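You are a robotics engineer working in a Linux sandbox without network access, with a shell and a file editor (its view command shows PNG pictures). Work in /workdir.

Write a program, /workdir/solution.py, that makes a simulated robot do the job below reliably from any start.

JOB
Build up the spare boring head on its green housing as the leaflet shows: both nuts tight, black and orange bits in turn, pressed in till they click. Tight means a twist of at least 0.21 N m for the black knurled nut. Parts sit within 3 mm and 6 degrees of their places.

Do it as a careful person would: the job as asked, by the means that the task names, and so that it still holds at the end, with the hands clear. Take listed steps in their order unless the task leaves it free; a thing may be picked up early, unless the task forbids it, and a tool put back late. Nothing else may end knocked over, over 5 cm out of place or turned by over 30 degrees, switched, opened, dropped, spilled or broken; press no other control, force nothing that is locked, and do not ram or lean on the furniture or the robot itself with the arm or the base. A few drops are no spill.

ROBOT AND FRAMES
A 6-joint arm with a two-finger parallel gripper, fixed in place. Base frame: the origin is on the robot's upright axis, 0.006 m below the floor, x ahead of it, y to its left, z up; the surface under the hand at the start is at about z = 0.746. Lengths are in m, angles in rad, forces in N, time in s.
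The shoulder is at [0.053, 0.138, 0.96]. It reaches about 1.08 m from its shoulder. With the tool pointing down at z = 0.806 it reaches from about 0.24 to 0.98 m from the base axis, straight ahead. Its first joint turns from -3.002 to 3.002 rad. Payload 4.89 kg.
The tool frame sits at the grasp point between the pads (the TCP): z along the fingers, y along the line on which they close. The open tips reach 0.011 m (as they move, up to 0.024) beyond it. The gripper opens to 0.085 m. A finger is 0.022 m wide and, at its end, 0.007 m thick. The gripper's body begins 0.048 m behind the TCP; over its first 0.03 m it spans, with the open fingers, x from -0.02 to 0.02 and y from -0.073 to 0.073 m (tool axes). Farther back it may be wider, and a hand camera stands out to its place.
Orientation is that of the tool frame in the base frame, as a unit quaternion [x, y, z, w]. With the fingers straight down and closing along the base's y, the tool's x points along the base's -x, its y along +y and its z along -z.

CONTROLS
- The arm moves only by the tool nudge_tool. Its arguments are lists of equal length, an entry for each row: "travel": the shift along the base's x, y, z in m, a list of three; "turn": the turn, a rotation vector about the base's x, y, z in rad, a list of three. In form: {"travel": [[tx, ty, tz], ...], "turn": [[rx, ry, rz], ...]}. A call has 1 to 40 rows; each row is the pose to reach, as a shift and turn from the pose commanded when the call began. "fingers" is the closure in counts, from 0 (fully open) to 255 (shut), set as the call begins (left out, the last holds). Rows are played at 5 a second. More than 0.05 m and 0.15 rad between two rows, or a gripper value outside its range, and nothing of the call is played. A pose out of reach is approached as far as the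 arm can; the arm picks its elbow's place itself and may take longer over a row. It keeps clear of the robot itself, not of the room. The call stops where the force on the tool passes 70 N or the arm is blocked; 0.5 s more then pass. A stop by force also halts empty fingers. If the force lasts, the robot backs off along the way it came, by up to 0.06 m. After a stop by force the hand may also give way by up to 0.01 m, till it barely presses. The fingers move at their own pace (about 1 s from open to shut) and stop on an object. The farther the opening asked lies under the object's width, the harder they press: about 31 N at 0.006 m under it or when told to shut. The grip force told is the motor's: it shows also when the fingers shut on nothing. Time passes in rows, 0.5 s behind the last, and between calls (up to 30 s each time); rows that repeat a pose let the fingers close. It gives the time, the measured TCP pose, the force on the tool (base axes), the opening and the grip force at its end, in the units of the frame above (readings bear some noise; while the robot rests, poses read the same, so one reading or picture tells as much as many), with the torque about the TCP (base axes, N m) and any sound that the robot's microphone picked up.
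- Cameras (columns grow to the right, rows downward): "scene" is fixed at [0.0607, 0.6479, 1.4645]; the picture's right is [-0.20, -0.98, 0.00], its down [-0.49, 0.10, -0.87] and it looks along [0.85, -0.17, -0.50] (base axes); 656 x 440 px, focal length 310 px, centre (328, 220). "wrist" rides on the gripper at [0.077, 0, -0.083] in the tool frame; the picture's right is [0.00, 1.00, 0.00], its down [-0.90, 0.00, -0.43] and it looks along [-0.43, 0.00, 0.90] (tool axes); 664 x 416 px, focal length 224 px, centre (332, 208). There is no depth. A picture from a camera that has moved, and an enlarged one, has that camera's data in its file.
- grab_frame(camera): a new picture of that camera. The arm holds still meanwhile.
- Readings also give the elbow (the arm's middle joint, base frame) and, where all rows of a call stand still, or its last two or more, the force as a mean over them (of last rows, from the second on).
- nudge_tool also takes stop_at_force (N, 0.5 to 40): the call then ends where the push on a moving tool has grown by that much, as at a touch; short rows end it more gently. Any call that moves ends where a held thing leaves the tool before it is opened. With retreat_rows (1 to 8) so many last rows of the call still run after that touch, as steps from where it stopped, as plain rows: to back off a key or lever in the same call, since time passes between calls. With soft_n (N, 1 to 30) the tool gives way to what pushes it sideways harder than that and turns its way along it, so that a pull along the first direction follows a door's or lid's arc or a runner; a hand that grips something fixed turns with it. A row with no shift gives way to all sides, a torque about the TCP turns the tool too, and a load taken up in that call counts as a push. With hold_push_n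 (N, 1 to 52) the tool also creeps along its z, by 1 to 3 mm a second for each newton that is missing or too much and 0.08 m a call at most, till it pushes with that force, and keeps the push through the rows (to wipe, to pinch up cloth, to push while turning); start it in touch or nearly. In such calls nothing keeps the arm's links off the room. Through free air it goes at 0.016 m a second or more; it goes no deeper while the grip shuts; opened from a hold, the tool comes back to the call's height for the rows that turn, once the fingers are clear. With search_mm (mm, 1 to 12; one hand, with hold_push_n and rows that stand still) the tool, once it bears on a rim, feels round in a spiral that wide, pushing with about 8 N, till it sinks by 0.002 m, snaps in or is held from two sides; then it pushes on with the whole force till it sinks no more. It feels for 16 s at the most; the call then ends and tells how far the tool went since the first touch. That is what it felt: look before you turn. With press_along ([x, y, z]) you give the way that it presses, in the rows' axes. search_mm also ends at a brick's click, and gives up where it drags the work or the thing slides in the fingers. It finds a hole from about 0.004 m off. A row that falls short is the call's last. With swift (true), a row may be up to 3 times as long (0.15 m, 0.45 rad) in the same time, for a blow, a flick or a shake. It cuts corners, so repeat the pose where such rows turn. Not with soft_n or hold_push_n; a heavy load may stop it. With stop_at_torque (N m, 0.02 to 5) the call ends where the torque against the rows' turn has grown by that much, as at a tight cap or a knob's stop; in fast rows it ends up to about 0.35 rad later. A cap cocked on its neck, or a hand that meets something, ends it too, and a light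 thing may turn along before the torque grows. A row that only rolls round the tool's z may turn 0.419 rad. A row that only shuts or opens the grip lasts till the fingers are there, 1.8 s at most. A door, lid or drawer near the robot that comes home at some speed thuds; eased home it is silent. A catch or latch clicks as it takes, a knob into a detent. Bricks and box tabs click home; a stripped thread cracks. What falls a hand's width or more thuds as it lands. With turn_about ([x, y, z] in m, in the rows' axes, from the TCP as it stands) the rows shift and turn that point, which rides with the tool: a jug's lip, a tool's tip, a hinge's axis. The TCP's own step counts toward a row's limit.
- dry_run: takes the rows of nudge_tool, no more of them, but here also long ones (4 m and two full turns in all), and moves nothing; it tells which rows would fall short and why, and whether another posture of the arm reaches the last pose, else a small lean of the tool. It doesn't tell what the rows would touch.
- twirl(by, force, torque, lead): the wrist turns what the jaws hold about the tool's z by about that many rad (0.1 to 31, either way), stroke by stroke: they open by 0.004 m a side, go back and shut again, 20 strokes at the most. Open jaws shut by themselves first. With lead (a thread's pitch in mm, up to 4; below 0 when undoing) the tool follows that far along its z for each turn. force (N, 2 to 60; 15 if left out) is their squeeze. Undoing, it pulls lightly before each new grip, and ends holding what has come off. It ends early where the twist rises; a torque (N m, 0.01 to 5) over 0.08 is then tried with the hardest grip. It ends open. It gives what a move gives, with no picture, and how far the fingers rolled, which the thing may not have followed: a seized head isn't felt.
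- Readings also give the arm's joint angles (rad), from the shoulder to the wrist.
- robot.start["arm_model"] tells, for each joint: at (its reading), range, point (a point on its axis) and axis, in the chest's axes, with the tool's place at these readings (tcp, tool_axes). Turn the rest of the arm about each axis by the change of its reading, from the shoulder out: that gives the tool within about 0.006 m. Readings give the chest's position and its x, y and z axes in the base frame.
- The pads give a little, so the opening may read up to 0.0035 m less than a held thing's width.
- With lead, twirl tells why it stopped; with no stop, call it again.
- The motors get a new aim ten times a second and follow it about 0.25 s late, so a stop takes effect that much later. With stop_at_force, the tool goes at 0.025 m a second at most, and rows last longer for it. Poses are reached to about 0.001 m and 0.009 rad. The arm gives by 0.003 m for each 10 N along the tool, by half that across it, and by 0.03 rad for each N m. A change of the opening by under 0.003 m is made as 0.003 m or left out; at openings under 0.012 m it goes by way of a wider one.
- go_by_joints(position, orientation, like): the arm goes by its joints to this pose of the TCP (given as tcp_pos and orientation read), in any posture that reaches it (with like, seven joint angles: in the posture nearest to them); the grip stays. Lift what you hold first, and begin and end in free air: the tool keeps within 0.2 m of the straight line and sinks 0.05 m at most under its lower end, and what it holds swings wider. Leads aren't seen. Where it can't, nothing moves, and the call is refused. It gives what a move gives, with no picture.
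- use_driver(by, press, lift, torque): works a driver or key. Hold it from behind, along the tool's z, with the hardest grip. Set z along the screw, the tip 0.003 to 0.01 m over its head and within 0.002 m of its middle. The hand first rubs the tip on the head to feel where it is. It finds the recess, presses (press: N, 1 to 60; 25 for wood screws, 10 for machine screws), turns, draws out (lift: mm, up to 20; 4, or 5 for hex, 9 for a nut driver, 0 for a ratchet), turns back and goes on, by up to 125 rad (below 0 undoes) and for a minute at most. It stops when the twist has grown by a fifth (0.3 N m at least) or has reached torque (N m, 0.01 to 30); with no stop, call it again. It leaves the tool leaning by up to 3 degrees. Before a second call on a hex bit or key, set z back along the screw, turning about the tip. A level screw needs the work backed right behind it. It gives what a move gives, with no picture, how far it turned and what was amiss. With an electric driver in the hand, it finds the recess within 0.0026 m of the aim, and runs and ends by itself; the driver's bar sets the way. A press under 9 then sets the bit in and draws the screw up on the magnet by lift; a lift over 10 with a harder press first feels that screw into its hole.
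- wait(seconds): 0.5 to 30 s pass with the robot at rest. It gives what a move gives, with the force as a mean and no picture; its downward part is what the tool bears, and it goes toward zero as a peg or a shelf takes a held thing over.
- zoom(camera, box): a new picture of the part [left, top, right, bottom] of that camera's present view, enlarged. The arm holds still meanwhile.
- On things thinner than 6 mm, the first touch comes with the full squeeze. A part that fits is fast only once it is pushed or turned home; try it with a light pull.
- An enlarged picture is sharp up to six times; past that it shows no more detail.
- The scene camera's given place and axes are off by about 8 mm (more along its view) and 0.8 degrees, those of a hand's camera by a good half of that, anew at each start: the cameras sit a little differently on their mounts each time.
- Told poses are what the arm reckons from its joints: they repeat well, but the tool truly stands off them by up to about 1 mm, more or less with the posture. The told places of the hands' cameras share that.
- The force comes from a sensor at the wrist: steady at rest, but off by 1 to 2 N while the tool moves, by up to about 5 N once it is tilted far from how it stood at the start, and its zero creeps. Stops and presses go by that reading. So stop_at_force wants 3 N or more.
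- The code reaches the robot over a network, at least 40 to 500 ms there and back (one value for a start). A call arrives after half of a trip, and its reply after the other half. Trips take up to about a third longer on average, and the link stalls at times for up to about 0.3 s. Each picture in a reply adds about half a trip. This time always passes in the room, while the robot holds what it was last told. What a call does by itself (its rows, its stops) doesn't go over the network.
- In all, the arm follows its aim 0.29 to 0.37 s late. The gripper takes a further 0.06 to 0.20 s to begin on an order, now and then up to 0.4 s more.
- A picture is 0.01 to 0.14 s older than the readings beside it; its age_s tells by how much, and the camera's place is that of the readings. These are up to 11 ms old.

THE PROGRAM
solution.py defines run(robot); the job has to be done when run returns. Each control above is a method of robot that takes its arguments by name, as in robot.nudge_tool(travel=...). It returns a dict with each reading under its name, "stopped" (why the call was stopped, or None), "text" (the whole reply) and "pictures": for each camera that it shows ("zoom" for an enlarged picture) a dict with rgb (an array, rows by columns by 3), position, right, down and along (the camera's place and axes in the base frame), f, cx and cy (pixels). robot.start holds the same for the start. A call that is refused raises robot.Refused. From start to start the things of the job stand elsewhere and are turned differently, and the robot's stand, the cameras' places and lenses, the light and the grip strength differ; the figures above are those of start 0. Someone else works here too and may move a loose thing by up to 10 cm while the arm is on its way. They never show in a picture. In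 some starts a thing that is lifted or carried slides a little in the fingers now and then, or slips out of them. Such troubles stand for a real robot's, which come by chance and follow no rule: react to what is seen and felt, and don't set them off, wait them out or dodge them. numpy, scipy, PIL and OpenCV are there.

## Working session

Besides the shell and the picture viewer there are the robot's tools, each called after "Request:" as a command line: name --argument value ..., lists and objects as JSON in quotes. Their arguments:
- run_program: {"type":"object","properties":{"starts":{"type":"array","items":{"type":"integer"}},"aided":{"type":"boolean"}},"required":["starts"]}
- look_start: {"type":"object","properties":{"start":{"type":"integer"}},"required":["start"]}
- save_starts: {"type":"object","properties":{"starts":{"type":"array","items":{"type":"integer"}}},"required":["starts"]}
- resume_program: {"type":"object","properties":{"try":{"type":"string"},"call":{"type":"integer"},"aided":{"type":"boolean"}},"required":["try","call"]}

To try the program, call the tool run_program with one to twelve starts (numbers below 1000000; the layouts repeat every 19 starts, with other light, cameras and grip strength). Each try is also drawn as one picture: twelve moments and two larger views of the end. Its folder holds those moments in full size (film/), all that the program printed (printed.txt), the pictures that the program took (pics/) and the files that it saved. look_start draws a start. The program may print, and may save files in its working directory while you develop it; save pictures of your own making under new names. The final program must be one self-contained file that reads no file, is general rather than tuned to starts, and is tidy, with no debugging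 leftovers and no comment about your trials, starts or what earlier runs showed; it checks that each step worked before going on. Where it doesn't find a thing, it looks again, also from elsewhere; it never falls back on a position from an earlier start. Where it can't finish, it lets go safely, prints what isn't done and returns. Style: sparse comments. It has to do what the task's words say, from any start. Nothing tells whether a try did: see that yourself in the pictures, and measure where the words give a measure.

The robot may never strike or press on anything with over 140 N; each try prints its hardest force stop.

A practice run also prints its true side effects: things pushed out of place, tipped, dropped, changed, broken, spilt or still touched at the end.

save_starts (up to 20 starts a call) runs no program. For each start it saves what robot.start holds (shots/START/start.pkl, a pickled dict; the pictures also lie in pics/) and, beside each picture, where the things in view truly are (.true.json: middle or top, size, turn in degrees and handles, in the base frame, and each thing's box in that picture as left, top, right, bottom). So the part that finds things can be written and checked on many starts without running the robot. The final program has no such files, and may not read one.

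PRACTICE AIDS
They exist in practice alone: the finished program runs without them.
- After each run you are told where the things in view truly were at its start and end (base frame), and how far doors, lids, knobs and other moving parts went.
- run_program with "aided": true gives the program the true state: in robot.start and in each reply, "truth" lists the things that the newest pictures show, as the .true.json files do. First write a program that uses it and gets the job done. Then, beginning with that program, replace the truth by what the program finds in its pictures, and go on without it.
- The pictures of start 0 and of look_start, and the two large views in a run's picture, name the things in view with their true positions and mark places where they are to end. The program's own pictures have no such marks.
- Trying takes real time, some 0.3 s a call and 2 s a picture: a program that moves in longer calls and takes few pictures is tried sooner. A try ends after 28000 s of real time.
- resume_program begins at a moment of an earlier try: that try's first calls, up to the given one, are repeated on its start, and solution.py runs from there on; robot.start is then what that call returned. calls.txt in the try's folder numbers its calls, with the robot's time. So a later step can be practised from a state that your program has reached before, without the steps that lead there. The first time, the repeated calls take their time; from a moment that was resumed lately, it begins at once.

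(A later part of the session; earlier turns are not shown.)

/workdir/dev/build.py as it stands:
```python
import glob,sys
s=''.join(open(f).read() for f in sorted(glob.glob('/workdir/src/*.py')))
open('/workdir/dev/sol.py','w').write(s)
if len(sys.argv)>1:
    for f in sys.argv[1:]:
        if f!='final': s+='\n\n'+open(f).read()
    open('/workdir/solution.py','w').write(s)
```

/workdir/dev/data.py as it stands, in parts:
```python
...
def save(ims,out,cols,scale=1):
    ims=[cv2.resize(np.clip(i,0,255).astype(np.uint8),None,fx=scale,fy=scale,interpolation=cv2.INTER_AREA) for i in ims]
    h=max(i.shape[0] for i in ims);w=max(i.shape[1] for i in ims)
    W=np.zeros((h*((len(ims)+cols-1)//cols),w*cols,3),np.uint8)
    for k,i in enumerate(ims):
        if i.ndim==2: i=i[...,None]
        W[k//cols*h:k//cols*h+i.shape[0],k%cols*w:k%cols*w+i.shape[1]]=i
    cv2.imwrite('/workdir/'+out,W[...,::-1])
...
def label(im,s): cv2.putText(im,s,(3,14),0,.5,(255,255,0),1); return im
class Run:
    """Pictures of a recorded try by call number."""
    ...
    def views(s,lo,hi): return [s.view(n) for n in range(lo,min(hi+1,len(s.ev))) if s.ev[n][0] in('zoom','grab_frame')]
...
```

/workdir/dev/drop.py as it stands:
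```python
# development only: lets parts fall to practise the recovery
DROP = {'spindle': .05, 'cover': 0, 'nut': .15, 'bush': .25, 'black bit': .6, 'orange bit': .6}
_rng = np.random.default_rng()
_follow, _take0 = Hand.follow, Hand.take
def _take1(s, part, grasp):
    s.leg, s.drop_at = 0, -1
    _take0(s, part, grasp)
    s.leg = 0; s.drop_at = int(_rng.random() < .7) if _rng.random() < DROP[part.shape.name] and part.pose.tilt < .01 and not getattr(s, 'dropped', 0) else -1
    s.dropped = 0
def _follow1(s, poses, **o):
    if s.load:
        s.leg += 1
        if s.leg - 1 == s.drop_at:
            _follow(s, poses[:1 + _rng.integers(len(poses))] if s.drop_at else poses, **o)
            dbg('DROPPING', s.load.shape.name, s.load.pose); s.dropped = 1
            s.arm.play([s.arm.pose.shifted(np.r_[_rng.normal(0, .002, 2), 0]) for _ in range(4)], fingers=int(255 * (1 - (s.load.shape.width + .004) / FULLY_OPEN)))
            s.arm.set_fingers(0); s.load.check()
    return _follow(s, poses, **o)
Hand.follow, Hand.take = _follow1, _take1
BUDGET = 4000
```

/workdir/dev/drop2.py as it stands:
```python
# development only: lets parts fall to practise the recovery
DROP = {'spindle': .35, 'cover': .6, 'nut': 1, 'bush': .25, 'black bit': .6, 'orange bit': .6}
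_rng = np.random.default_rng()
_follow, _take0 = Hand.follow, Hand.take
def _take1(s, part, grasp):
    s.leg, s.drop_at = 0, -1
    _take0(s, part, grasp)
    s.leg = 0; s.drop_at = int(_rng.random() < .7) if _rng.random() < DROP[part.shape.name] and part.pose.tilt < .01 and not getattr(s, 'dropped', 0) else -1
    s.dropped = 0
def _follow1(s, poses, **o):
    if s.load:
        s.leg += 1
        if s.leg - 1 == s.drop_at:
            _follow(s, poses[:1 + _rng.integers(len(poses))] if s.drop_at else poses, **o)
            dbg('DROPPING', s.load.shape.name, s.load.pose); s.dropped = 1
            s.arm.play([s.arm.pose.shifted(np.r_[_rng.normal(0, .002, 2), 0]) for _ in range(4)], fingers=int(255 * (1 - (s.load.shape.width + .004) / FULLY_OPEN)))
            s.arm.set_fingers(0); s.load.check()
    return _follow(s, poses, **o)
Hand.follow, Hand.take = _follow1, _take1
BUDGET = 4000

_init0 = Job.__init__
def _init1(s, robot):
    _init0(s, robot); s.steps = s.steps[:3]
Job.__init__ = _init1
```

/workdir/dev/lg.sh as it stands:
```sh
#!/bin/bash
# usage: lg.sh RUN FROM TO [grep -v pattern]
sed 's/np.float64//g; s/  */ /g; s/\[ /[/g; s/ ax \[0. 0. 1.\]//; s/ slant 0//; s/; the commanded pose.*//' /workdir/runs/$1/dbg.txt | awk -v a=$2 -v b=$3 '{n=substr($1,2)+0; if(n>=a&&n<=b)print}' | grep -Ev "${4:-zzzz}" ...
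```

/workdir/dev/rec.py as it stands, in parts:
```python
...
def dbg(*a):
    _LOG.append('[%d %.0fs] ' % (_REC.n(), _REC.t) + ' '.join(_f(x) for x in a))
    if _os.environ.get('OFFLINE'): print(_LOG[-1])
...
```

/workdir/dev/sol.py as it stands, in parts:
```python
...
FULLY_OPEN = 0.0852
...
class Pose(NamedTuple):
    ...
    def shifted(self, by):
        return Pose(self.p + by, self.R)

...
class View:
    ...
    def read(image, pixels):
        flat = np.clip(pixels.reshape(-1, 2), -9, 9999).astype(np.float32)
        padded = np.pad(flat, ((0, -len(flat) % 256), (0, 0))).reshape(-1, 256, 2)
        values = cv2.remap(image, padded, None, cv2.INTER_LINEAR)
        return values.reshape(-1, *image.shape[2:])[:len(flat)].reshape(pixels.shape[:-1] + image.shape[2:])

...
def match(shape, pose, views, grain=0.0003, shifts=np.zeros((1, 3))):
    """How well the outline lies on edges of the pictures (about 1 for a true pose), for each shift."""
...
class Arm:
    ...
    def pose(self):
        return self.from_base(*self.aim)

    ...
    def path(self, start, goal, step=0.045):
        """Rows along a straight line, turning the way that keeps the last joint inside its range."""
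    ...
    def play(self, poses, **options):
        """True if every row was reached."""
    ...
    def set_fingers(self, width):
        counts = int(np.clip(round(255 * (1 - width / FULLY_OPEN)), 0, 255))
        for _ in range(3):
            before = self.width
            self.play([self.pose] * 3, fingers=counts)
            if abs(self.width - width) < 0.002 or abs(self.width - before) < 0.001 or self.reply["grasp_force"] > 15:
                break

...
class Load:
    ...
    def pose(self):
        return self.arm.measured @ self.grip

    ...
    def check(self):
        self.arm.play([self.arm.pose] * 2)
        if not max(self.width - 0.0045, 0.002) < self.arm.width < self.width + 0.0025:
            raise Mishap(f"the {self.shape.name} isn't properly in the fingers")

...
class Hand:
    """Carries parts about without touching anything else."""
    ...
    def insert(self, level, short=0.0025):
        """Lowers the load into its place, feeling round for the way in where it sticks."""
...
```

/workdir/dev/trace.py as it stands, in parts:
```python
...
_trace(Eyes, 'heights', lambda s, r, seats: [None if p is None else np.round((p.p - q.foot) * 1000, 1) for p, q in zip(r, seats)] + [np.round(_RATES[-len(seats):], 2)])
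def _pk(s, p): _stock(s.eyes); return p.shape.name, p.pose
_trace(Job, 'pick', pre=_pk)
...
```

```bash
cd /workdir && for f in dev/drop.py dev/drop2.py; do sed -i 's/^    _take0(s, part, grasp)$/    s.leg, s.drop_at = 0, -1\n    _take0(s, part, grasp)/' $f; done; for n in 021_start15 021_start2 021_start7 021_start11; do echo == $n; bash dev/lg.sh $n 0 99999 | grep -E "DROPPING|left the tool|> pick (nut|cover)|inspect|park|bears|heights" | cut -c1-125 | sed 's/\[(.*//' ; done
```

```text
== 021_start15
[89 104s] inspect spindle [-0.1667 -0.0167 0.0212] 1.05 ([-190.7 -15.2 2.1] ax [0.809 -0.03 0.587]) {'spindle': 1}
[105 125s] DROPPING spindle ([82.4 84.6 83.1] ax [0. -0.001 1. ])
[135 177s] inspect spindle [0.122 0.0702 0.0151] 1.06 ([95. 80.7 19. ] ax [0.917 -0.365 -0.164]) {'spindle': 1}
[164 216s] park ([264.8 129.6 19.2] ax [0.699 -0.694 -0.172])
[176 227s] inspect spindle [0.2855 0.1091 0.0141] 1.14 ([265. 129.8 19.4] ax [0.696 -0.698 -0.171]) {'spindle': 1}
[222 286s] DROPPING spindle ([5.2 -10.7 82.9] ax [-0.005 -0.004 1. ])
[236 304s] heights [0.4 0.2 0.2] None None None None [0.92 0.15 0.4 0.12 0.05]
[260 351s] inspect spindle [0.0055 -0.0029 0.0691] 1.12 ([7.2 -8. 38. ] ax [-0.03 -0.04 0.999]) {'spindle': 1}
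[385 488s] heights [0.5 0.2 -0.1] [0.5 0.1 0. ] [0.4 -0. -0.1] [0.2 0. -0.1] [0.2 0.6 -0.2] [0.94 0.89 0.95 0.94 0.95]
[385 488s] > pick cover ([-0. -130.1 16. ])
[402 508s] DROPPING cover ([0.2 -52.3 102.4] ax [0. 0.004 1. ])
[416 526s] heights None [0.17]
[440 572s] inspect cover [-0.0058 -0.1353 0.0207] 1.07 ([-5.8 -135.4 15.3] ax [0.001 0.005 1. ]) {'cover': 1}
[440 572s] > pick cover ([-5.8 -135.4 15.3] ax [0.001 0.005 1. ])
[481 619s] heights [-0.6 0.1 -0.4] [0.71]
[481 619s] > pick nut ([-374.5 -95.5 0. ])
[498 640s] DROPPING nut ([-321.6 -75.9 84.8] ax [-0.003 -0. 1. ])
[516 657s] > pick nut ([-307.6 -136.7 0. ])
[552 698s] park ([-15.2 -114.8 15.2] ax [-1. -0.002 -0.001])
[552 698s] > pick nut ([-15.2 -114.8 15.2] ax [-1. -0.002 -0.001])
[565 712s] inspect nut [-0.0249 -0.1148 0.0152] 0.94 ([-15.3 -116.6 13.8] ax [-1. -0.002 -0.002]) {'nut': 1}
[594 749s] park ([-15.2 -115.3 -0.8] ax [-0.007 0.001 1. ])
[594 749s] > pick nut ([-15.2 -115.3 -0.8] ax [-0.007 0.001 1. ])
[610 766s] DROPPING nut ([-15.8 -115. 108.4] ax [0.001 -0.002 1. ])
[628 784s] > pick nut ([-15.5 -115. 0. ])
[665 988s] bears_twist True 
[666 989s] > pick nut ([-100.8 147.9 0. ])
[683 1006s] DROPPING nut ([-52.4 140.8 83.2] ax [-0. -0.004 1. ])
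[701 1025s] > pick nut ([-51.2 140.7 0. ])
[741 1232s] bears_twist True 
[759 1249s] heights [-0. -0.3 -0.5] [0. 0.3 -1.1] [0.85 0.81]
== 021_start2
[94 109s] DROPPING spindle ([-27.5 -47.1 83.2] ax [-0. -0. 1.])
[108 128s] heights None None None None None [0.08 0.07 0.05 -0.11 0.09]
[274 341s] heights [-0.1 -0. -0. ] [0.4 -0. 0.1] [-0.4 -0.1 0.3] [0.3 -0.2 0.2] [-0.5 0.1 0.1] [0.95 0.89 0.96 0.93 0.89]
[274 341s] > pick cover ([-0.1 -130.2 16. ])
[312 393s] heights [-0.2 0.2 0. ] [0.72]
[312 393s] > pick nut ([-333.4 39.9 0. ])
[329 420s] DROPPING nut ([-67.5 -89.9 83. ] ax [-0.005 0.006 1. ])
[347 441s] > pick nut ([-20. -61.2 0. ])
[381 489s] park ([-15.5 -115. 16.1] ax [1. -0.001 0.005])
[381 489s] > pick nut ([-15.5 -115. 16.1] ax [1. -0.001 0.005])
[395 509s] inspect nut [-0.0057 -0.115 0.0162] 0.94 ([-15.5 -115. 14. ] ax [1. 0.001 -0.02 ]) {'nut': 1}
[424 553s] park ([-15.4 -115.1 -0.2] ax [-0.005 0. 1. ])
[424 553s] > pick nut ([-15.4 -115.1 -0.2] ax [-0.005 0. 1. ])
[441 575s] DROPPING nut ([-54.2 -68.8 108.2] ax [0.004 -0.006 1. ])
[459 598s] > pick nut ([-127.1 -88.3 0. ])
[493 645s] park ([-15.1 -115.7 14.7] ax [1. -0.001 -0.005])
[493 645s] > pick nut ([-15.1 -115.7 14.7] ax [1. -0.001 -0.005])
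[507 665s] inspect nut [-0.0054 -0.1157 0.0147] 0.93 ([-15.9 -121.2 14. ] ax [1. -0.015 -0.016]) {'nut': 1}
[524 692s] STOPPED stopped in row 9: the held thing left the tool
[540 711s] > pick nut ([-427.3 -67.4 0. ])
[557 738s] DROPPING nut ([-69.3 -105.3 83.1] ax [0.002 0.01 1. ])
[575 758s] > pick nut ([-28.4 -137.4 0. ])
[600 793s] STOPPED stopped in row 2: the held thing left the tool
[616 812s] > pick nut ([-43.5 -105.9 0. ])
[652 869s] park ([20. -114.5 15.4] ax [-1. 0.001 -0.002])
[652 869s] > pick nut ([20. -114.5 15.4] ax [-1. 0.001 -0.002])
[666 889s] inspect nut [0.0103 -0.1145 0.0154] 0.93 ([19.9 -114.5 13.9] ax [-1. -0.004 0. ]) {'nut': 1}
[695 933s] park ([20.5 -115.7 0.1] ax [0. -0.003 1. ])
[695 933s] > pick nut ([20.5 -115.7 0.1] ax [0. -0.003 1. ])
[712 956s] DROPPING nut ([-112.6 0.5 108.1] ax [0.001 -0. 1. ])
[734 985s] heights None None [0.04 0.05]
[758 1028s] inspect nut [-0.1065 -0.0785 0.0136] 0.93 ([-111. -69.6 13.7] ax [0.472 -0.881 -0.007]) {'nut': 1}
[758 1028s] > pick nut ([-111. -69.6 13.7] ax [0.472 -0.881 -0.007])
[787 1075s] park ([19.8 -114.6 3. ] ax [0. 0.001 1. ])
[787 1075s] > pick nut ([19.8 -114.6 3. ] ax [0. 0.001 1. ])
[803 1096s] DROPPING nut ([20.5 -114. 108.2] ax [-0.001 0.002 1. ])
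[821 1118s] > pick nut ([19.7 -114.8 0. ])
[862 1337s] bears_twist True 
[863 1338s] > pick nut ([-68.8 -99.6 0. ])
[900 1392s] park ([-14.8 -115.5 18.6] ax [-1. -0.001 -0.004])
[900 1392s] > pick nut ([-14.8 -115.5 18.6] ax [-1. -0.001 -0.004])
[914 1413s] inspect nut [-0.0245 -0.1155 0.0186] 0.92 ([-14.7 -110.2 13.5] ax [-1. 0.025 0.001]) {'nut': 1}
[943 1457s] park ([-14.9 -114.2 0.2] ax [0. -0. 1.])
[943 1457s] > pick nut ([-14.9 -114.2 0.2] ax [0. -0. 1.])
[960 1479s] DROPPING nut ([70.3 -38.1 108.1] ax [-0.001 -0.004 1. ])
[982 1508s] heights [-0.1 -0.2 -0.2] None [0.87 0.05]
[994 1519s] > pick nut ([61.8 -115.7 0. ])
[1030 1721s] bears_twist True 
[1048 1742s] heights [-0.1 0.1 -0.6] [-0.1 0. -0.7] [0.85 0.87]
== 021_start7
[155 169s] DROPPING spindle ([0.5 -0.1 58.2] ax [-0.004 0.003 1. ])
[169 187s] heights [0.4 0.6 0.5] [0.3 -0.5 0.9] [0.2 -0.8 0.9] None None [0.97 0.91 0.95 0.07 -0.06]
[236 270s] heights [0.1 0.7 0.4] [0.1 -0.4 0.9] [0.2 -0.4 0.8] [0.2 -0. 0.9] [-0.3 0.5 0.6] [0.96 0.92 0.94 0.9 0.96]
[236 270s] > pick cover ([-0.1 -130.2 16. ])
[252 290s] STOPPED stopped in row 3: the held thing left the tool
[268 307s] > pick cover ([-0.5 -128.2 16. ])
[306 355s] heights [0.1 -0. 0.3] [0.71]
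[306 355s] > pick nut ([-42.2 -192.5 0. ])
[325 379s] DROPPING nut ([-25.9 -114. 107.7] ax [0.004 0.006 1. ])
[343 398s] > pick nut ([-44.6 -150.9 0. ])
[379 445s] park ([-15.1 -114.7 15.5] ax [-1. -0.002 0. ])
[379 445s] > pick nut ([-15.1 -114.7 15.5] ax [-1. -0.002 0. ])
[393 464s] inspect nut [-0.0248 -0.1147 0.0155] 0.9 ([-15. -116.6 14.1] ax [-1. 0.01 -0.001]) {'nut': 1}
[422 505s] park ([-15.4 -115.1 0.4] ax [0.004 0.004 1. ])
[422 505s] > pick nut ([-15.4 -115.1 0.4] ax [0.004 0.004 1. ])
[438 525s] DROPPING nut ([-15.8 -115.1 108. ] ax [0.001 0.002 1. ])
[456 544s] > pick nut ([-14.2 -114.9 0. ])
[498 773s] bears_twist True 
[499 774s] > pick nut ([-360.4 -51.6 0. ])
[526 807s] > pick nut ([-419.8 -62.3 0. ])
[543 830s] DROPPING nut ([-159.8 -96.4 83. ] ax [0. 0.002 1. ])
[573 880s] inspect nut [-0.1453 -0.0855 0.0141] 0.94 ([-152.9 -91.4 14.5] ax [0.781 0.625 -0.015]) {'nut': 1}
[573 880s] > pick nut ([-152.9 -91.4 14.5] ax [0.781 0.625 -0.015])
[602 918s] park ([-15.3 -114.8 14.3] ax [1. -0.001 -0.006])
[602 918s] > pick nut ([-15.3 -114.8 14.3] ax [1. -0.001 -0.006])
[615 935s] inspect nut [-0.0056 -0.1148 0.0143] 0.92 ([-15.1 -114.7 14.1] ax [1. -0.012 -0.013]) {'nut': 1}
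[644 976s] park ([-15.5 -114.6 0. ] ax [-0.003 -0.006 1. ])
[644 976s] > pick nut ([-15.5 -114.6 0. ] ax [-0.003 -0.006 1. ])
[660 996s] DROPPING nut ([-14.9 -114.9 108.1] ax [0.001 -0.006 1. ])
[678 1016s] > pick nut ([-37.9 -75.1 0. ])
[712 1060s] park ([-15.5 -114.4 16. ] ax [1. 0.004 0.001])
[712 1060s] > pick nut ([-15.5 -114.4 16. ] ax [1. 0.004 0.001])
[726 1080s] inspect nut [-0.0057 -0.1143 0.016 ] 0.96 ([-15.6 -118.6 14.4] ax [1. 0.015 -0.022]) {'nut': 1}
[755 1121s] park ([-15. -114.8 0. ] ax [0.004 -0. 1. ])
[755 1121s] > pick nut ([-15. -114.8 0. ] ax [0.004 -0. 1. ])
[771 1141s] DROPPING nut ([-14.8 -115.1 108.5] ax [0.001 -0.001 1. ])
[789 1162s] > pick nut ([-15.5 -114.5 0. ])
[828 1372s] bears_twist True 
[846 1392s] heights [0.1 0.3 -0.7] [0. -0.3 -0.1] [0.91 0.9 ]
== 021_start11
[183 190s] STOPPED stopped in row 4: the held thing left the tool
[268 280s] heights [0.4 0.3 -0.1] [0.3 0.7 -0.5] [0.2 0.6 -0.4] [-0.3 0.5 -0.5] [-0.3 0.4 -0.2] [0.94 0.88 0.85 0.96 0.91]
[268 280s] > pick cover ([-0. -129.9 16. ])
[284 298s] DROPPING cover ([0.2 -130.2 92.5] ax [-0. -0.004 1. ])
[302 317s] > pick cover ([-0.6 -130. 16. ])
[340 361s] heights [-0.5 -0.4 -0.2] [0.72]
[340 361s] > pick nut ([-370.7 76.6 0. ])
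[356 383s] DROPPING nut ([-371.1 76.4 82.9] ax [0.002 0.003 1. ])
[374 400s] > pick nut ([-371.7 75.5 0. ])
[403 433s] park ([-330.1 -79.6 0. ] ax [0.001 0. 1. ])
[403 433s] > pick nut ([-330.1 -79.6 0. ] ax [0.001 0. 1. ])
[420 451s] DROPPING nut ([-220.6 -39.9 88.2] ax [0.006 0. 1. ])
[450 499s] inspect nut [-0.2221 -0.038 0.0317] 1.05 ([-222.4 -38.8 22.7] ax [0.048 0.019 0.999]) {'nut': 1}
[450 499s] > pick nut ([-311.8 165.3 0. ])
[479 535s] park ([-329.8 -80.2 -0.2] ax [0.002 0.006 1. ])
[479 535s] > pick nut ([-329.8 -80.2 -0.2] ax [0.002 0.006 1. ])
[496 553s] DROPPING nut ([-166.4 -19.8 91.5] ax [-0.006 0.001 1. ])
[518 578s] heights None None [0.06 0.05]
[530 589s] > pick nut ([-170.4 -19.6 0. ])
[570 787s] bears_twist True 
[571 788s] > pick nut ([-222.4 -38.8 22.7] ax [0.048 0.019 0.999])
[589 805s] inspect nut [-0.2219 -0.0387 0.0325] 1.05 ([-222.3 -38.7 22.6] ax [0.032 0.012 0.999]) {'nut': 1}
[605 823s] DROPPING nut ([-221.7 -38.8 107.8] ax [-0.001 0. 1. ])
[635 873s] inspect nut [-0.2195 -0.0406 0.0318] 1.04 ([-219.7 -41.1 22.6] ax [0.04 0.015 0.999]) {'nut': 1}
[635 873s] > pick nut ([-219.7 -41.1 22.6] ax [0.04 0.015 0.999])
[676 1071s] bears_twist True 
[694 1088s] heights [-0.1 0.3 -0.8] [-0.2 -0.1 -1.2] [0.91 0.89]
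```

```bash
cd /workdir && cat > dev/drop3.py <<'EOF'
# development only: lets parts fall over the housing to practise the recovery
DROP = {'spindle': .25, 'cover': .7, 'nut': .3, 'bush': .2, 'black bit': .25, 'orange bit': .25}
_rng = np.random.default_rng()
_follow, _take0 = Hand.follow, Hand.take
_count = Counter()
def _take1(s, part, grasp):
    s.armed = False
    _take0(s, part, grasp)
    s.armed = _rng.random() < DROP[part.shape.name] and part.pose.tilt < .01 and _count[part.shape.name] < 1
def _follow1(s, poses, **o):
    if s.load and s.armed:
        fine = s.arm.path(s.arm.pose, poses[-1], 0.005)
        over = [p for p in fine if abs((p @ s.load.grip).p[1]) < .035 and abs((p @ s.load.grip).p[0]) < .14]
        if over:
            _follow(s, s.arm.path(s.arm.pose, over[_rng.integers(len(over))], .03), **o)
            dbg('DROPPING', s.load.shape.name, s.load.pose); s.armed = False; _count[s.load.shape.name] += 1
            s.arm.play([s.arm.pose.shifted(np.r_[_rng.normal(0, .002, 2), 0]) for _ in range(4)], fingers=int(255 * (1 - (s.load.shape.width + .004) / FULLY_OPEN)))
            s.arm.set_fingers(0); s.load.check()
    return _follow(s, poses, **o)
Hand.follow, Hand.take = _follow1, _take1
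BUDGET = 4000
EOF
python3 dev/build.py dev/rec.py dev/trace.py dev/drop3.py; grep -n "BUDGET" dev/rec.py | head -3
```

```text
4:BUDGET = 5000
23:                if s.t > BUDGET: raise RuntimeError('dev budget')
```

Request:
run_program --starts '[13,17,5,6,14,8]' --aided true

```text
start 13: the program ran to its end; ended at 1608 s after 983 calls; force stops 0; side effects: none; picture: runs/022_start13/film.png
truly, at the start (base frame, m): geared spindle middle [0.48, 0.552, 0.777], turned -33.0 degrees; geared spindle middle [0.366, 0.338, 0.777], turned -102.0 degrees; geared spindle middle [0.55, 0.572, 0.777], turned -103.0 degrees; geared spindle middle [0.444, 0.631, 0.777], turned -177.0 degrees; geared spindle middle [0.633, 0.572, 0.777], turned -28.0 degrees; head cover middle [0.433, 0.255, 0.763], turned -92.0 degrees; bronze bush middle [0.646, 0.17, 0.752], turned -80.0 degrees; bronze bush middle [0.708, -0.04, 0.752], turned 71.0 degrees; bronze bush middle [0.661, 0.093, 0.752], turned -108.0 degrees; bronze bush middle [0.658, 0.232, 0.752], turned 38.0 degrees; bronze bush middle [0.426, -0.03, 0.752], turned -93.0 degrees; black knurled nut middle [0.386, 0.452, 0.751], turned -158.0 degrees; black knurled nut middle [0.698, 0.339, 0.751], turned 104.0 degrees; black boring bit middle [0.441, 0.045, 0.784], turned -92.0 degrees; orange boring bit middle [0.585, 0.041, 0.784], turned -92.0 degrees; black boring bit middle [0.489, 0.043, 0.784], turned -92.0 degrees
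truly, at the end (base frame, m): geared spindle middle [0.562, 0.219, 0.797], turned -112.0 degrees; geared spindle middle [0.561, 0.187, 0.797], turned -128.0 degrees; geared spindle middle [0.564, 0.283, 0.797], turned -131.0 degrees; geared spindle middle [0.563, 0.252, 0.797], turned 142.0 degrees; geared spindle middle [0.565, 0.316, 0.797], turned -48.0 degrees; head cover middle [0.563, 0.251, 0.799], turned -92.0 degrees; bronze bush middle [0.564, 0.283, 0.804], turned -125.0 degrees; bronze bush middle [0.562, 0.219, 0.804], turned 140.0 degrees; bronze bush middle [0.561, 0.187, 0.804], turned 48.0 degrees; bronze bush middle [0.563, 0.251, 0.804], turned 137.0 degrees; bronze bush middle [0.565, 0.316, 0.804], turned -52.0 degrees; black knurled nut middle [0.567, 0.363, 0.813], turned -165.0 degrees; black knurled nut middle [0.56, 0.139, 0.813], turned 79.0 degrees; black boring bit middle [0.565, 0.316, 0.851], turned -137.0 degrees; orange boring bit middle [0.564, 0.283, 0.851], turned 19.0 degrees; black boring bit middle [0.563, 0.252, 0.851], turned -61.0 degrees
Trying again: the bush isn't properly in the fingers.
Trying again: the black bit isn't properly in the fingers.
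Trying again: the orange bit isn't properly in the fingers.
The boring head is built up.
/workdir/runs/022_start13 calls 983 time 1608.2 cpu 79

start 17: the program ran to its end; ended at 490 s after 343 calls; force stops 0; side effects: none; picture: runs/022_start17/film.png
truly, at the start (base frame, m): geared spindle middle [0.542, 0.714, 0.781], turned 109.0 degrees; geared spindle middle [0.415, 0.455, 0.781], turned 121.0 degrees; geared spindle middle [0.645, 0.465, 0.781], turned -50.0 degrees; geared spindle middle [0.502, 0.604, 0.781], turned 45.0 degrees; geared spindle middle [0.621, 0.635, 0.781], turned 62.0 degrees; head cover middle [0.482, 0.306, 0.767], turned -90.0 degrees; bronze bush middle [0.663, 0.022, 0.756], turned 162.0 degrees; bronze bush middle [0.68, 0.246, 0.756], turned -161.0 degrees; bronze bush middle [0.712, 0.149, 0.756], turned -47.0 degrees; bronze bush middle [0.662, -0.042, 0.756], turned 41.0 degrees; bronze bush middle [0.737, 0.357, 0.756], turned -142.0 degrees; black knurled nut middle [0.545, 0.462, 0.755], turned -40.0 degrees; black knurled nut middle [0.756, 0.581, 0.755], turned 43.0 degrees; black boring bit middle [0.495, 0.096, 0.788], turned -90.0 degrees; orange boring bit middle [0.639, 0.096, 0.788], turned -90.0 degrees; black boring bit middle [0.543, 0.096, 0.788], turned -90.0 degrees
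truly, at the end (base frame, m): geared spindle middle [0.612, 0.37, 0.801], turned 78.0 degrees; geared spindle middle [0.612, 0.242, 0.801], turned 102.0 degrees; geared spindle middle [0.612, 0.274, 0.801], turned -69.0 degrees; geared spindle middle [0.611, 0.306, 0.801], turned 15.0 degrees; geared spindle middle [0.612, 0.338, 0.801], turned 42.0 degrees; head cover middle [0.545, 0.305, 0.751], turned -90.0 degrees; bronze bush middle [0.663, 0.022, 0.756], turned 162.0 degrees; bronze bush middle [0.68, 0.246, 0.756], turned -161.0 degrees; bronze bush middle [0.712, 0.149, 0.756], turned -47.0 degrees; bronze bush middle [0.662, -0.042, 0.756], turned 41.0 degrees; bronze bush middle [0.737, 0.357, 0.756], turned -142.0 degrees; black knurled nut middle [0.545, 0.462, 0.755], turned -40.0 degrees; black knurled nut middle [0.756, 0.581, 0.755], turned 43.0 degrees; black boring bit middle [0.495, 0.096, 0.788], turned -90.0 degrees; orange boring bit middle [0.639, 0.096, 0.788], turned -90.0 degrees; black boring bit middle [0.543, 0.096, 0.788], turned -90.0 degrees
Trying again: the spindle isn't properly in the fingers.
Trying again: the cover isn't properly in the fingers.
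Traceback (most recent call last):
  File "solution.py", line 1755, in run
    _run(_REC)
    ~~~~^^^^^^
  File "solution.py", line 1688, in run
    job.build()
    ~~~~~~~~~^^
  File "solution.py", line 1462, in build
    self.fill(seats)
    ~~~~~~~~~^^^^^^^
  File "solution.py", line 1476, in fill
    self.install(seat)
    ~~~~~~~~~~~~^^^^^^
  File "solution.py", line 1517, in install
    self.fetch(seat)
    ~~~~~~~~~~^^^^^^
  File "solution.py", line 1539, in fetch
    self.pick(part)
    ~~~~~~~~~^^^^^^
  File "solution.py", line 1768, in g
    r = f(self, *a, **k)
  File "solution.py", line 1574, in pick
    if not grasp and not (may_clear and self.make_room(part)):
                                        ~~~~~~~~~~~~~~^^^^^^
  File "solution.py", line 1603, in make_room
    self.pick(other, may_clear=False)
    ~~~~~~~~~^^^^^^^^^^^^^^^^^^^^^^^^
  File "solution.py", line 1767, in g
    if pre: dbg('>', name, *pre(self, *a, **k))
                            ~~~^^^^^^^^^^^^^^^
TypeError: _pk() got an unexpected keyword argument 'may_clear'

/workdir/runs/022_start17 calls 343 time 489.4 cpu 73

start 5: the program ran to its end; ended at 4001 s after 3255 calls; force stops 0; side effects: head bush is still touched; picture: runs/022_start5/film.png
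truly, at the start (base frame, m): geared spindle middle [0.414, 0.431, 0.779], turned -14.0 degrees; geared spindle middle [0.773, 0.461, 0.779], turned -179.0 degrees; geared spindle middle [0.537, 0.653, 0.779], turned 20.0 degrees; geared spindle middle [0.542, 0.595, 0.779], turned -49.0 degrees; geared spindle middle [0.524, 0.524, 0.779], turned -126.0 degrees; head cover middle [0.475, 0.23, 0.765], turned -87.0 degrees; bronze bush middle [0.689, 0.184, 0.754], turned 132.0 degrees; bronze bush middle [0.78, 0.092, 0.754], turned -79.0 degrees; bronze bush middle [0.696, 0.252, 0.754], turned -180.0 degrees; bronze bush middle [0.68, -0.08, 0.754], turned -112.0 degrees; bronze bush middle [0.748, 0.201, 0.754], turned 93.0 degrees; black knurled nut middle [0.694, 0.396, 0.753], turned -12.0 degrees; black knurled nut middle [0.768, 0.302, 0.753], turned -75.0 degrees; black boring bit middle [0.5, 0.021, 0.786], turned -87.0 degrees; orange boring bit middle [0.644, 0.029, 0.786], turned -87.0 degrees; black boring bit middle [0.548, 0.024, 0.786], turned -87.0 degrees
truly, at the end (base frame, m): geared spindle middle [0.608, 0.173, 0.799], turned -54.0 degrees; geared spindle middle [0.602, 0.301, 0.799], turned 153.0 degrees; geared spindle middle [0.604, 0.269, 0.799], turned -10.0 degrees; geared spindle middle [0.605, 0.237, 0.799], turned -78.0 degrees; geared spindle middle [0.607, 0.205, 0.799], turned -156.0 degrees; head cover middle [0.605, 0.238, 0.801], turned -87.0 degrees; bronze bush middle [0.604, 0.269, 0.806], turned -139.0 degrees; bronze bush middle [0.74, 0.154, 0.766], turned -72.0 degrees; bronze bush middle [0.696, 0.252, 0.754], turned -180.0 degrees; bronze bush middle [0.602, 0.301, 0.806], turned -64.0 degrees; bronze bush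 middle [0.63, 0.231, 0.816], turned 90.0 degrees; black knurled nut middle [0.611, 0.125, 0.815], turned -68.0 degrees; black knurled nut middle [0.599, 0.349, 0.815], turned -91.0 degrees; black boring bit middle [0.5, 0.021, 0.786], turned -87.0 degrees; orange boring bit middle [0.644, 0.029, 0.786], turned -87.0 degrees; black boring bit middle [0.548, 0.024, 0.786], turned -87.0 degrees
Trying again: the spindle isn't properly in the fingers.
Trying again: the nut isn't properly in the fingers.
Trying again: the bush isn't properly in the fingers.
Trying again: the bush couldn't be gripped in a useful way.
Trying again: the bush couldn't be gripped in a useful way.
Trying again: the bush couldn't be gripped in a useful way.
Trying again: the bush couldn't be gripped in a useful way.
Trying again: the bush couldn't be gripped in a useful way.
Trying again: the bush couldn't be gripped in a useful way.
Trying again: the bush couldn't be gripped in a useful way.
Trying again: the bush couldn't be gripped in a useful way.
Trying again: the bush couldn't be gripped in a useful way.
Trying again: the bush couldn't be gripped in a useful way.
Trying again: the bush couldn't be gripped in a useful way.
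Trying again: the bush couldn't be gripped in a useful way.
 line 1476, in fill
    self.install(seat)
    ~~~~~~~~~~~~^^^^^^
  File "solution.py", line 1517, in install
    self.fetch(seat)
    ~~~~~~~~~~^^^^^^
  File "solution.py", line 1543, in fetch
    part = self.hand.park()
  File "solution.py", line 1768, in g
    r = f(self, *a, **k)
  File "solution.py", line 1240, in park
    down = rest == 0 and self.lay_down(0, False)
                         ~~~~~~~~~~~~~^^^^^^^^^^
  File "solution.py", line 1226, in lay_down
    while self.bring(places, 0, suits):
          ~~~~~~~~~~^^^^^^^^^^^^^^^^^^
  File "solution.py", line 1170, in bring
    self.settle(goal.shifted(UP * (entry + 0.006)), self.load.grip.p)
    ~~~~~~~~~~~^^^^^^^^^^^^^^^^^^^^^^^^^^^^^^^^^^^^^^^^^^^^^^^^^^^^^^
  File "solution.py", line 1768, in g
    r = f(self, *a, **k)
  File "solution.py", line 1091, in settle
    self.follow(self.arm.path(self.arm.pose, aim.shifted(UP * 0.0015 * (3 - k)), 0.01))
    ~~~~~~~~~~~^^^^^^^^^^^^^^^^^^^^^^^^^^^^^^^^^^^^^^^^^^^^^^^^^^^^^^^^^^^^^^^^^^^^^^^^
  File "solution.py", line 1832, in _follow1
    return _follow(s, poses, **o)
  File "solution.py", line 1076, in follow
    if not self.arm.play(poses, **options):
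           ~~~~~~~~~~~~~^^^^^^^^^^^^^^^^^^
  File "solution.py", line 677, in play
    reply = self.robot.nudge_tool(**self.rows(chunk), **options)
  File "solution.py", line 1722, in call
    if s.t > BUDGET: raise RuntimeError('dev budget')
                     ^^^^^^^^^^^^^^^^^^^^^^^^^^^^^^^^
RuntimeError: dev budget

/workdir/runs/022_start5 calls 3255 time 4001.0 cpu 163

start 6: the program ran to its end; ended at 510 s after 386 calls; force stops 0; side effects: none; picture: runs/022_start6/film.png
truly, at the start (base frame, m): geared spindle middle [0.826, 0.529, 0.775], turned -51.0 degrees; geared spindle middle [0.658, 0.677, 0.775], turned -143.0 degrees; geared spindle middle [0.782, 0.335, 0.775], turned -45.0 degrees; geared spindle middle [0.595, 0.317, 0.775], turned 11.0 degrees; geared spindle middle [0.729, 0.616, 0.775], turned 86.0 degrees; head cover middle [0.531, 0.287, 0.761], turned -90.0 degrees; bronze bush middle [0.575, 0.122, 0.749], turned 145.0 degrees; bronze bush middle [0.486, 0.112, 0.749], turned 37.0 degrees; bronze bush middle [0.76, 0.266, 0.749], turned -43.0 degrees; bronze bush middle [0.709, 0.002, 0.749], turned 75.0 degrees; bronze bush middle [0.64, -0.044, 0.749], turned 144.0 degrees; black knurled nut middle [0.662, 0.608, 0.748], turned -77.0 degrees; black knurled nut middle [0.749, 0.394, 0.748], turned -24.0 degrees; black boring bit middle [0.544, 0.077, 0.782], turned -90.0 degrees; orange boring bit middle [0.688, 0.077, 0.782], turned -90.0 degrees; black boring bit middle [0.592, 0.077, 0.782], turned -90.0 degrees
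truly, at the end (base frame, m): 
Trying again: the spindle isn't properly in the fingers.
Trying again: the cover isn't properly in the fingers.
Traceback (most recent call last):
  File "solution.py", line 1755, in run
    _run(_REC)
    ~~~~^^^^^^
  File "solution.py", line 1688, in run
    job.build()
    ~~~~~~~~~^^
  File "solution.py", line 1462, in build
    self.fill(seats)
    ~~~~~~~~~^^^^^^^
  File "solution.py", line 1476, in fill
    self.install(seat)
    ~~~~~~~~~~~~^^^^^^
  File "solution.py", line 1517, in install
    self.fetch(seat)
    ~~~~~~~~~~^^^^^^
  File "solution.py", line 1539, in fetch
    self.pick(part)
    ~~~~~~~~~^^^^^^
  File "solution.py", line 1768, in g
    r = f(self, *a, **k)
  File "solution.py", line 1574, in pick
    if not grasp and not (may_clear and self.make_room(part)):
                                        ~~~~~~~~~~~~~~^^^^^^
  File "solution.py", line 1603, in make_room
    self.pick(other, may_clear=False)
    ~~~~~~~~~^^^^^^^^^^^^^^^^^^^^^^^^
  File "solution.py", line 1767, in g
    if pre: dbg('>', name, *pre(self, *a, **k))
                            ~~~^^^^^^^^^^^^^^^
TypeError: _pk() got an unexpected keyword argument 'may_clear'

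/workdir/runs/022_start6 calls 386 time 509.5 cpu 74

start 14: the program ran to its end; ended at 2265 s after 1191 calls; force stops 0; side effects: none; picture: runs/022_start14/film.png
truly, at the start (base frame, m): geared spindle middle [0.469, 0.403, 0.782], turned -58.0 degrees; geared spindle middle [0.426, 0.672, 0.782], turned 110.0 degrees; geared spindle middle [0.681, 0.281, 0.782], turned 73.0 degrees; geared spindle middle [0.606, 0.263, 0.782], turned 45.0 degrees; geared spindle middle [0.575, 0.475, 0.782], turned 178.0 degrees; head cover middle [0.415, 0.296, 0.768], turned -83.0 degrees; bronze bush middle [0.64, 0.009, 0.756], turned -90.0 degrees; bronze bush middle [0.725, 0.043, 0.756], turned -176.0 degrees; bronze bush middle [0.399, 0.114, 0.756], turned 162.0 degrees; bronze bush middle [0.578, 0.148, 0.756], turned -172.0 degrees; bronze bush middle [0.712, 0.192, 0.756], turned -179.0 degrees; black knurled nut middle [0.651, 0.469, 0.755], turned 49.0 degrees; black knurled nut middle [0.428, 0.599, 0.755], turned -102.0 degrees; black boring bit middle [0.454, 0.089, 0.789], turned -83.0 degrees; orange boring bit middle [0.597, 0.106, 0.789], turned -83.0 degrees; black boring bit middle [0.501, 0.095, 0.789], turned -83.0 degrees
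truly, at the end (base frame, m): geared spindle middle [0.551, 0.248, 0.802], turned -72.0 degrees; geared spindle middle [0.544, 0.311, 0.802], turned 77.0 degrees; geared spindle middle [0.536, 0.375, 0.802], turned 99.0 degrees; geared spindle middle [0.54, 0.343, 0.802], turned -74.0 degrees; geared spindle middle [0.548, 0.28, 0.802], turned 164.0 degrees; head cover middle [0.544, 0.312, 0.804], turned -83.0 degrees; bronze bush middle [0.536, 0.375, 0.809], turned -38.0 degrees; bronze bush middle [0.54, 0.343, 0.809], turned -130.0 degrees; bronze bush middle [0.548, 0.28, 0.809], turned -138.0 degrees; bronze bush middle [0.552, 0.248, 0.809], turned -113.0 degrees; bronze bush middle [0.544, 0.312, 0.809], turned 133.0 degrees; black knurled nut middle [0.557, 0.2, 0.817], turned 6.0 degrees; black knurled nut middle [0.53, 0.422, 0.817], turned -123.0 degrees; black boring bit middle [0.536, 0.375, 0.856], turned -112.0 degrees; orange boring bit middle [0.54, 0.343, 0.856], turned -57.0 degrees; black boring bit middle [0.544, 0.311, 0.856], turned -57.0 degrees
Trying again: the spindle isn't properly in the fingers.
Trying again: the bush isn't properly in the fingers.
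Trying again: the black bit isn't properly in the fingers.
Trying again: the orange bit isn't properly in the fingers.
The boring head is built up.
/workdir/runs/022_start14 calls 1191 time 2264.9 cpu 108

start 8: the program ran to its end; ended at 4001 s after 3195 calls; force stops 0; side effects: head spindle is still touched; picture: runs/022_start8/film.png
truly, at the start (base frame, m): geared spindle middle [0.653, 0.57, 0.774], turned -72.0 degrees; geared spindle middle [0.483, 0.354, 0.774], turned -31.0 degrees; geared spindle middle [0.595, 0.499, 0.774], turned -92.0 degrees; geared spindle middle [0.574, 0.158, 0.774], turned -73.0 degrees; geared spindle middle [0.655, 0.462, 0.774], turned 167.0 degrees; head cover middle [0.512, 0.183, 0.76], turned -95.0 degrees; bronze bush middle [0.443, -0.046, 0.748], turned 95.0 degrees; bronze bush middle [0.565, 0.022, 0.748], turned 67.0 degrees; bronze bush middle [0.773, 0.001, 0.748], turned 79.0 degrees; bronze bush middle [0.725, -0.164, 0.748], turned 130.0 degrees; bronze bush middle [0.441, 0.111, 0.748], turned 122.0 degrees; black knurled nut middle [0.716, 0.133, 0.747], turned 58.0 degrees; black knurled nut middle [0.746, 0.254, 0.747], turned 170.0 degrees; black boring bit middle [0.507, -0.027, 0.781], turned -95.0 degrees; orange boring bit middle [0.651, -0.04, 0.781], turned -95.0 degrees; black boring bit middle [0.555, -0.031, 0.781], turned -95.0 degrees
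truly, at the end (base frame, m): geared spindle middle [0.653, 0.57, 0.774], turned -72.0 degrees; geared spindle middle [0.64, 0.168, 0.797], turned -88.0 degrees; geared spindle middle [0.639, 0.14, 0.794], turned -117.0 degrees; geared spindle middle [0.636, 0.108, 0.794], turned -79.0 degrees; geared spindle middle [0.641, 0.388, 0.857], turned 137.0 degrees; head cover middle [0.512, 0.183, 0.76], turned -95.0 degrees; bronze bush middle [0.443, -0.046, 0.748], turned 95.0 degrees; bronze bush middle [0.565, 0.022, 0.748], turned 67.0 degrees; bronze bush middle [0.773, 0.001, 0.748], turned 79.0 degrees; bronze bush middle [0.725, -0.164, 0.748], turned 130.0 degrees; bronze bush middle [0.441, 0.111, 0.748], turned 122.0 degrees; black knurled nut middle [0.716, 0.133, 0.747], turned 58.0 degrees; black knurled nut middle [0.746, 0.254, 0.747], turned 170.0 degrees; black boring bit middle [0.507, -0.027, 0.781], turned -95.0 degrees; orange boring bit middle [0.651, -0.04, 0.781], turned -95.0 degrees; black boring bit middle [0.555, -0.031, 0.781], turned -95.0 degrees
Trying again: the spindle isn't properly in the fingers.
Trying again: the spindle couldn't be gripped in a useful way.
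Trying again: the spindle couldn't be gripped in a useful way.
Trying again: the spindle couldn't be gripped in a useful way.
Trying again: the spindle couldn't be gripped in a useful way.
Trying again: the spindle couldn't be gripped in a useful way.
Trying again: the spindle couldn't be gripped in a useful way.
Trying again: the spindle couldn't be gripped in a useful way.
Trying again: the spindle couldn't be gripped in a useful way.
Trying again: the spindle couldn't be gripped in a useful way.
Trying again: the spindle couldn't be gripped in a useful way.
Trying again: the spindle couldn't be gripped in a useful way.
Trying again: the spindle couldn't be gripped in a useful way.
Trying again: the spindle couldn't be gripped in a useful way.
Trying again: the spindle couldn't be gripped in a useful way.
cent call last):
  File "solution.py", line 1755, in run
    _run(_REC)
    ~~~~^^^^^^
  File "solution.py", line 1688, in run
    job.build()
    ~~~~~~~~~^^
  File "solution.py", line 1462, in build
    self.fill(seats)
    ~~~~~~~~~^^^^^^^
  File "solution.py", line 1476, in fill
    self.install(seat)
    ~~~~~~~~~~~~^^^^^^
  File "solution.py", line 1517, in install
    self.fetch(seat)
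    ~~~~~~~~~~^^^^^^
  File "solution.py", line 1543, in fetch
    part = self.hand.park()
  File "solution.py", line 1768, in g
    r = f(self, *a, **k)
  File "solution.py", line 1243, in park
    down = rest == 0 and self.bring(list(map(Pose, holes)), 0.018) and self.insert(RACK_FEET[0, 2], 0.008)
                         ~~~~~~~~~~^^^^^^^^^^^^^^^^^^^^^^^^^^^^^^^
  File "solution.py", line 1165, in bring
    if self.travel(goal.shifted(UP * (entry + 0.02)), goal):
       ~~~~~~~~~~~^^^^^^^^^^^^^^^^^^^^^^^^^^^^^^^^^^^^^^^^^
  File "solution.py", line 1071, in travel
    self.follow(leg)
    ~~~~~~~~~~~^^^^^
  File "solution.py", line 1832, in _follow1
    return _follow(s, poses, **o)
  File "solution.py", line 1076, in follow
    if not self.arm.play(poses, **options):
           ~~~~~~~~~~~~~^^^^^^^^^^^^^^^^^^
  File "solution.py", line 677, in play
    reply = self.robot.nudge_tool(**self.rows(chunk), **options)
  File "solution.py", line 1722, in call
    if s.t > BUDGET: raise RuntimeError('dev budget')
                     ^^^^^^^^^^^^^^^^^^^^^^^^^^^^^^^^
RuntimeError: dev budget

/workdir/runs/022_start8 calls 3195 time 4000.8 cpu 91
```

```bash
cd /workdir && sed -i 's/^def _pk(s, p): /def _pk(s, p, **k): /' dev/trace.py; for n in 022_start17 022_start6 022_start5 022_start8; do echo == $n; bash dev/lg.sh $n 0 99999 | grep -E "DROPPING|left the tool|inspect|park|heights|recover|> pick" | awk '/DROPPING/{f=9} f>0{print; f--}' | cut -c1-150 | tail -12; done; python3 - <<'EOF'
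import sys; sys.path.insert(0,'/workdir/dev')
from data import *
import re
ims=[]
for n in ('022_start17','022_start6','022_start5','022_start8'):
    L=open('runs/%s/dbg.txt'%n).read().split('\n')
    k=max(i for i,l in enumerate(L) if 'DROPPING' in l)
    c=[int(re.match(r'\[\s*(\d+)',l)[1]) for l in L[k:] if 'inspect' in l or 'heights' in l][:2]
    r=Run('runs/'+n); vs=r.views(c[0]-6,c[-1]); vs=[vs[0],vs[1],vs[-1]] if len(vs)<40 else vs[:3]
    ims+=[label(cv2.resize(v.rgb.astype(np.uint8),(500,313)),'%s %d'%(n,v.n)) for v in vs]
save(ims,'a.png',3)
EOF
```

```text
== 022_start17
[110 134s] heights None None None None None [0.36 0.1 0.09 0.1 0.12]
[134 183s] inspect spindle [0.0516 -0.009 0.0681] 1.08 ([49.5 -8.2 38.2] ax [0.032 0.002 0.999]) {'spindle': 1}
[134 183s] > pick spindle ([49.5 -8.2 38.2] ax [0.032 0.002 0.999])
[163 223s] > pick spindle ([-159.1 33.2 0. ])
[192 263s] > pick spindle ([-298.3 -111.9 0. ])
[221 303s] > pick spindle ([-329.9 7.7 0. ])
[250 342s] > pick spindle ([-408.1 -72. 0. ])
[305 418s] DROPPING cover ([0.8 -28.3 106.3] ax [0. 0.004 1. ])
[308 423s] > recover MISHAP the cover isn't properly in the fingers ([-0.8 -27.8 129.8] yaw 180) 0.0
[319 440s] heights None [0.16]
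[343 489s] inspect cover [0.0008 -0.067 0.0046] 1.08 ([1. -67. -0.2] ax [0.001 0.01 1. ]) {'cover': 1}
[343 489s] > pick cover ([1. -67. -0.2] ax [0.001 0.01 1. ])
== 022_start6
[137 148s] heights [-0.3 0.3 0.6] None None None None [0.94 0.1 0.04 0.14 -0. ]
[161 191s] inspect spindle [0.0135 0.1806 0.0167] 0.98 ([2.5 153. 12.5] ax [0.392 0.909 0.139]) {'spindle': 1}
[161 191s] > pick spindle ([-389.8 -4. 0. ])
[190 234s] > pick spindle ([-329. 67.2 0. ])
[219 271s] > pick spindle ([-243.3 164.4 0. ])
[248 306s] > pick spindle ([2.5 153. 12.5] ax [0.392 0.909 0.139])
[278 346s] park ([160.3 130.5 20.1] ax [-0.984 0. -0.181])
[348 442s] DROPPING cover ([-0.4 -14.2 106.7] ax [-0. 0.004 1. ])
[351 447s] > recover MISHAP the cover isn't properly in the fingers ([-1.5 -16.2 131.1] yaw 180) 0.0
[362 462s] heights None [0.15]
[386 510s] inspect cover [0.0026 -0.0666 0.0042] 1.08 ([2.6 -66.9 -0.2] ax [-0. 0.019 1. ]) {'cover': 1}
[386 510s] > pick cover ([2.6 -66.9 -0.2] ax [-0. 0.019 1. ])
== 022_start5
[475 759s] park ([-364.8 -44.9 14.5] ax [-0.502 -0.865 0.002])
[475 759s] > pick nut ([-364.8 -44.9 14.5] ax [-0.502 -0.865 0.002])
[488 775s] inspect nut [-0.3697 -0.0533 0.0146] 0.95 ([-363.4 -45.9 14.2] ax [-0.506 -0.862 -0.025]) {'nut': 1}
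[660 1133s] DROPPING bush ([7.2 23.1 105.3] ax [0.001 -0.004 1. ])
[663 1138s] > recover MISHAP the bush isn't properly in the fingers ([2.6 23.9 136.4] yaw 164) 0.0
[674 1152s] heights [-0.2 0.2 -0.6] [0.5 -0.3 8.3] None None None [0.66 0.77 0.12 0.08 0.1 ]
[698 1194s] inspect bush [0.0069 0.0233 0.0738] 1.01 ([7.4 22.7 63.3] ax [-0.016 0.089 0.996]) {'bush': 1}
[711 1218s] > pick bush ([154.1 167.5 0. ])
[742 1254s] park ([90.2 130.5 -0.2] ax [-0. 0.001 1. ])
[742 1254s] > pick bush ([90.2 130.5 -0.2] ax [-0. 0.001 1. ])
[771 1285s] park ([90.3 129.5 -0.1] ax [-0. -0.007 1. ])
[771 1285s] > pick bush ([90.3 129.5 -0.1] ax [-0. -0.007 1. ])
== 022_start8
[125 149s] DROPPING spindle ([3.8 -20.4 82.8] ax [-0. 0.001 1. ])
[128 154s] > recover MISHAP the spindle isn't properly in the fingers ([3.2 -20.5 151.9] yaw 43) 0.0
[139 168s] heights [0.3 -0. -0. ] None None None None [0.95 0.24 0.11 0.09 0.07]
[163 216s] inspect spindle [0.0075 -0.0059 0.0576] 1.0 ([7.8 -35.7 56.7] ax [0.005 0.998 0.056]) {'spindle': 1}
[163 216s] > pick spindle ([-321. -76.4 0. ])
[192 262s] > pick spindle ([-290.7 -12.6 0. ])
[221 300s] park ([-215.1 -19.4 5. ] ax [-0. -0.001 1. ])
[221 300s] > pick spindle ([-215.1 -19.4 5. ] ax [-0. -0.001 1. ])
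[250 336s] park ([-215.6 -19.8 4.6] ax [-0. -0.001 1. ])
```

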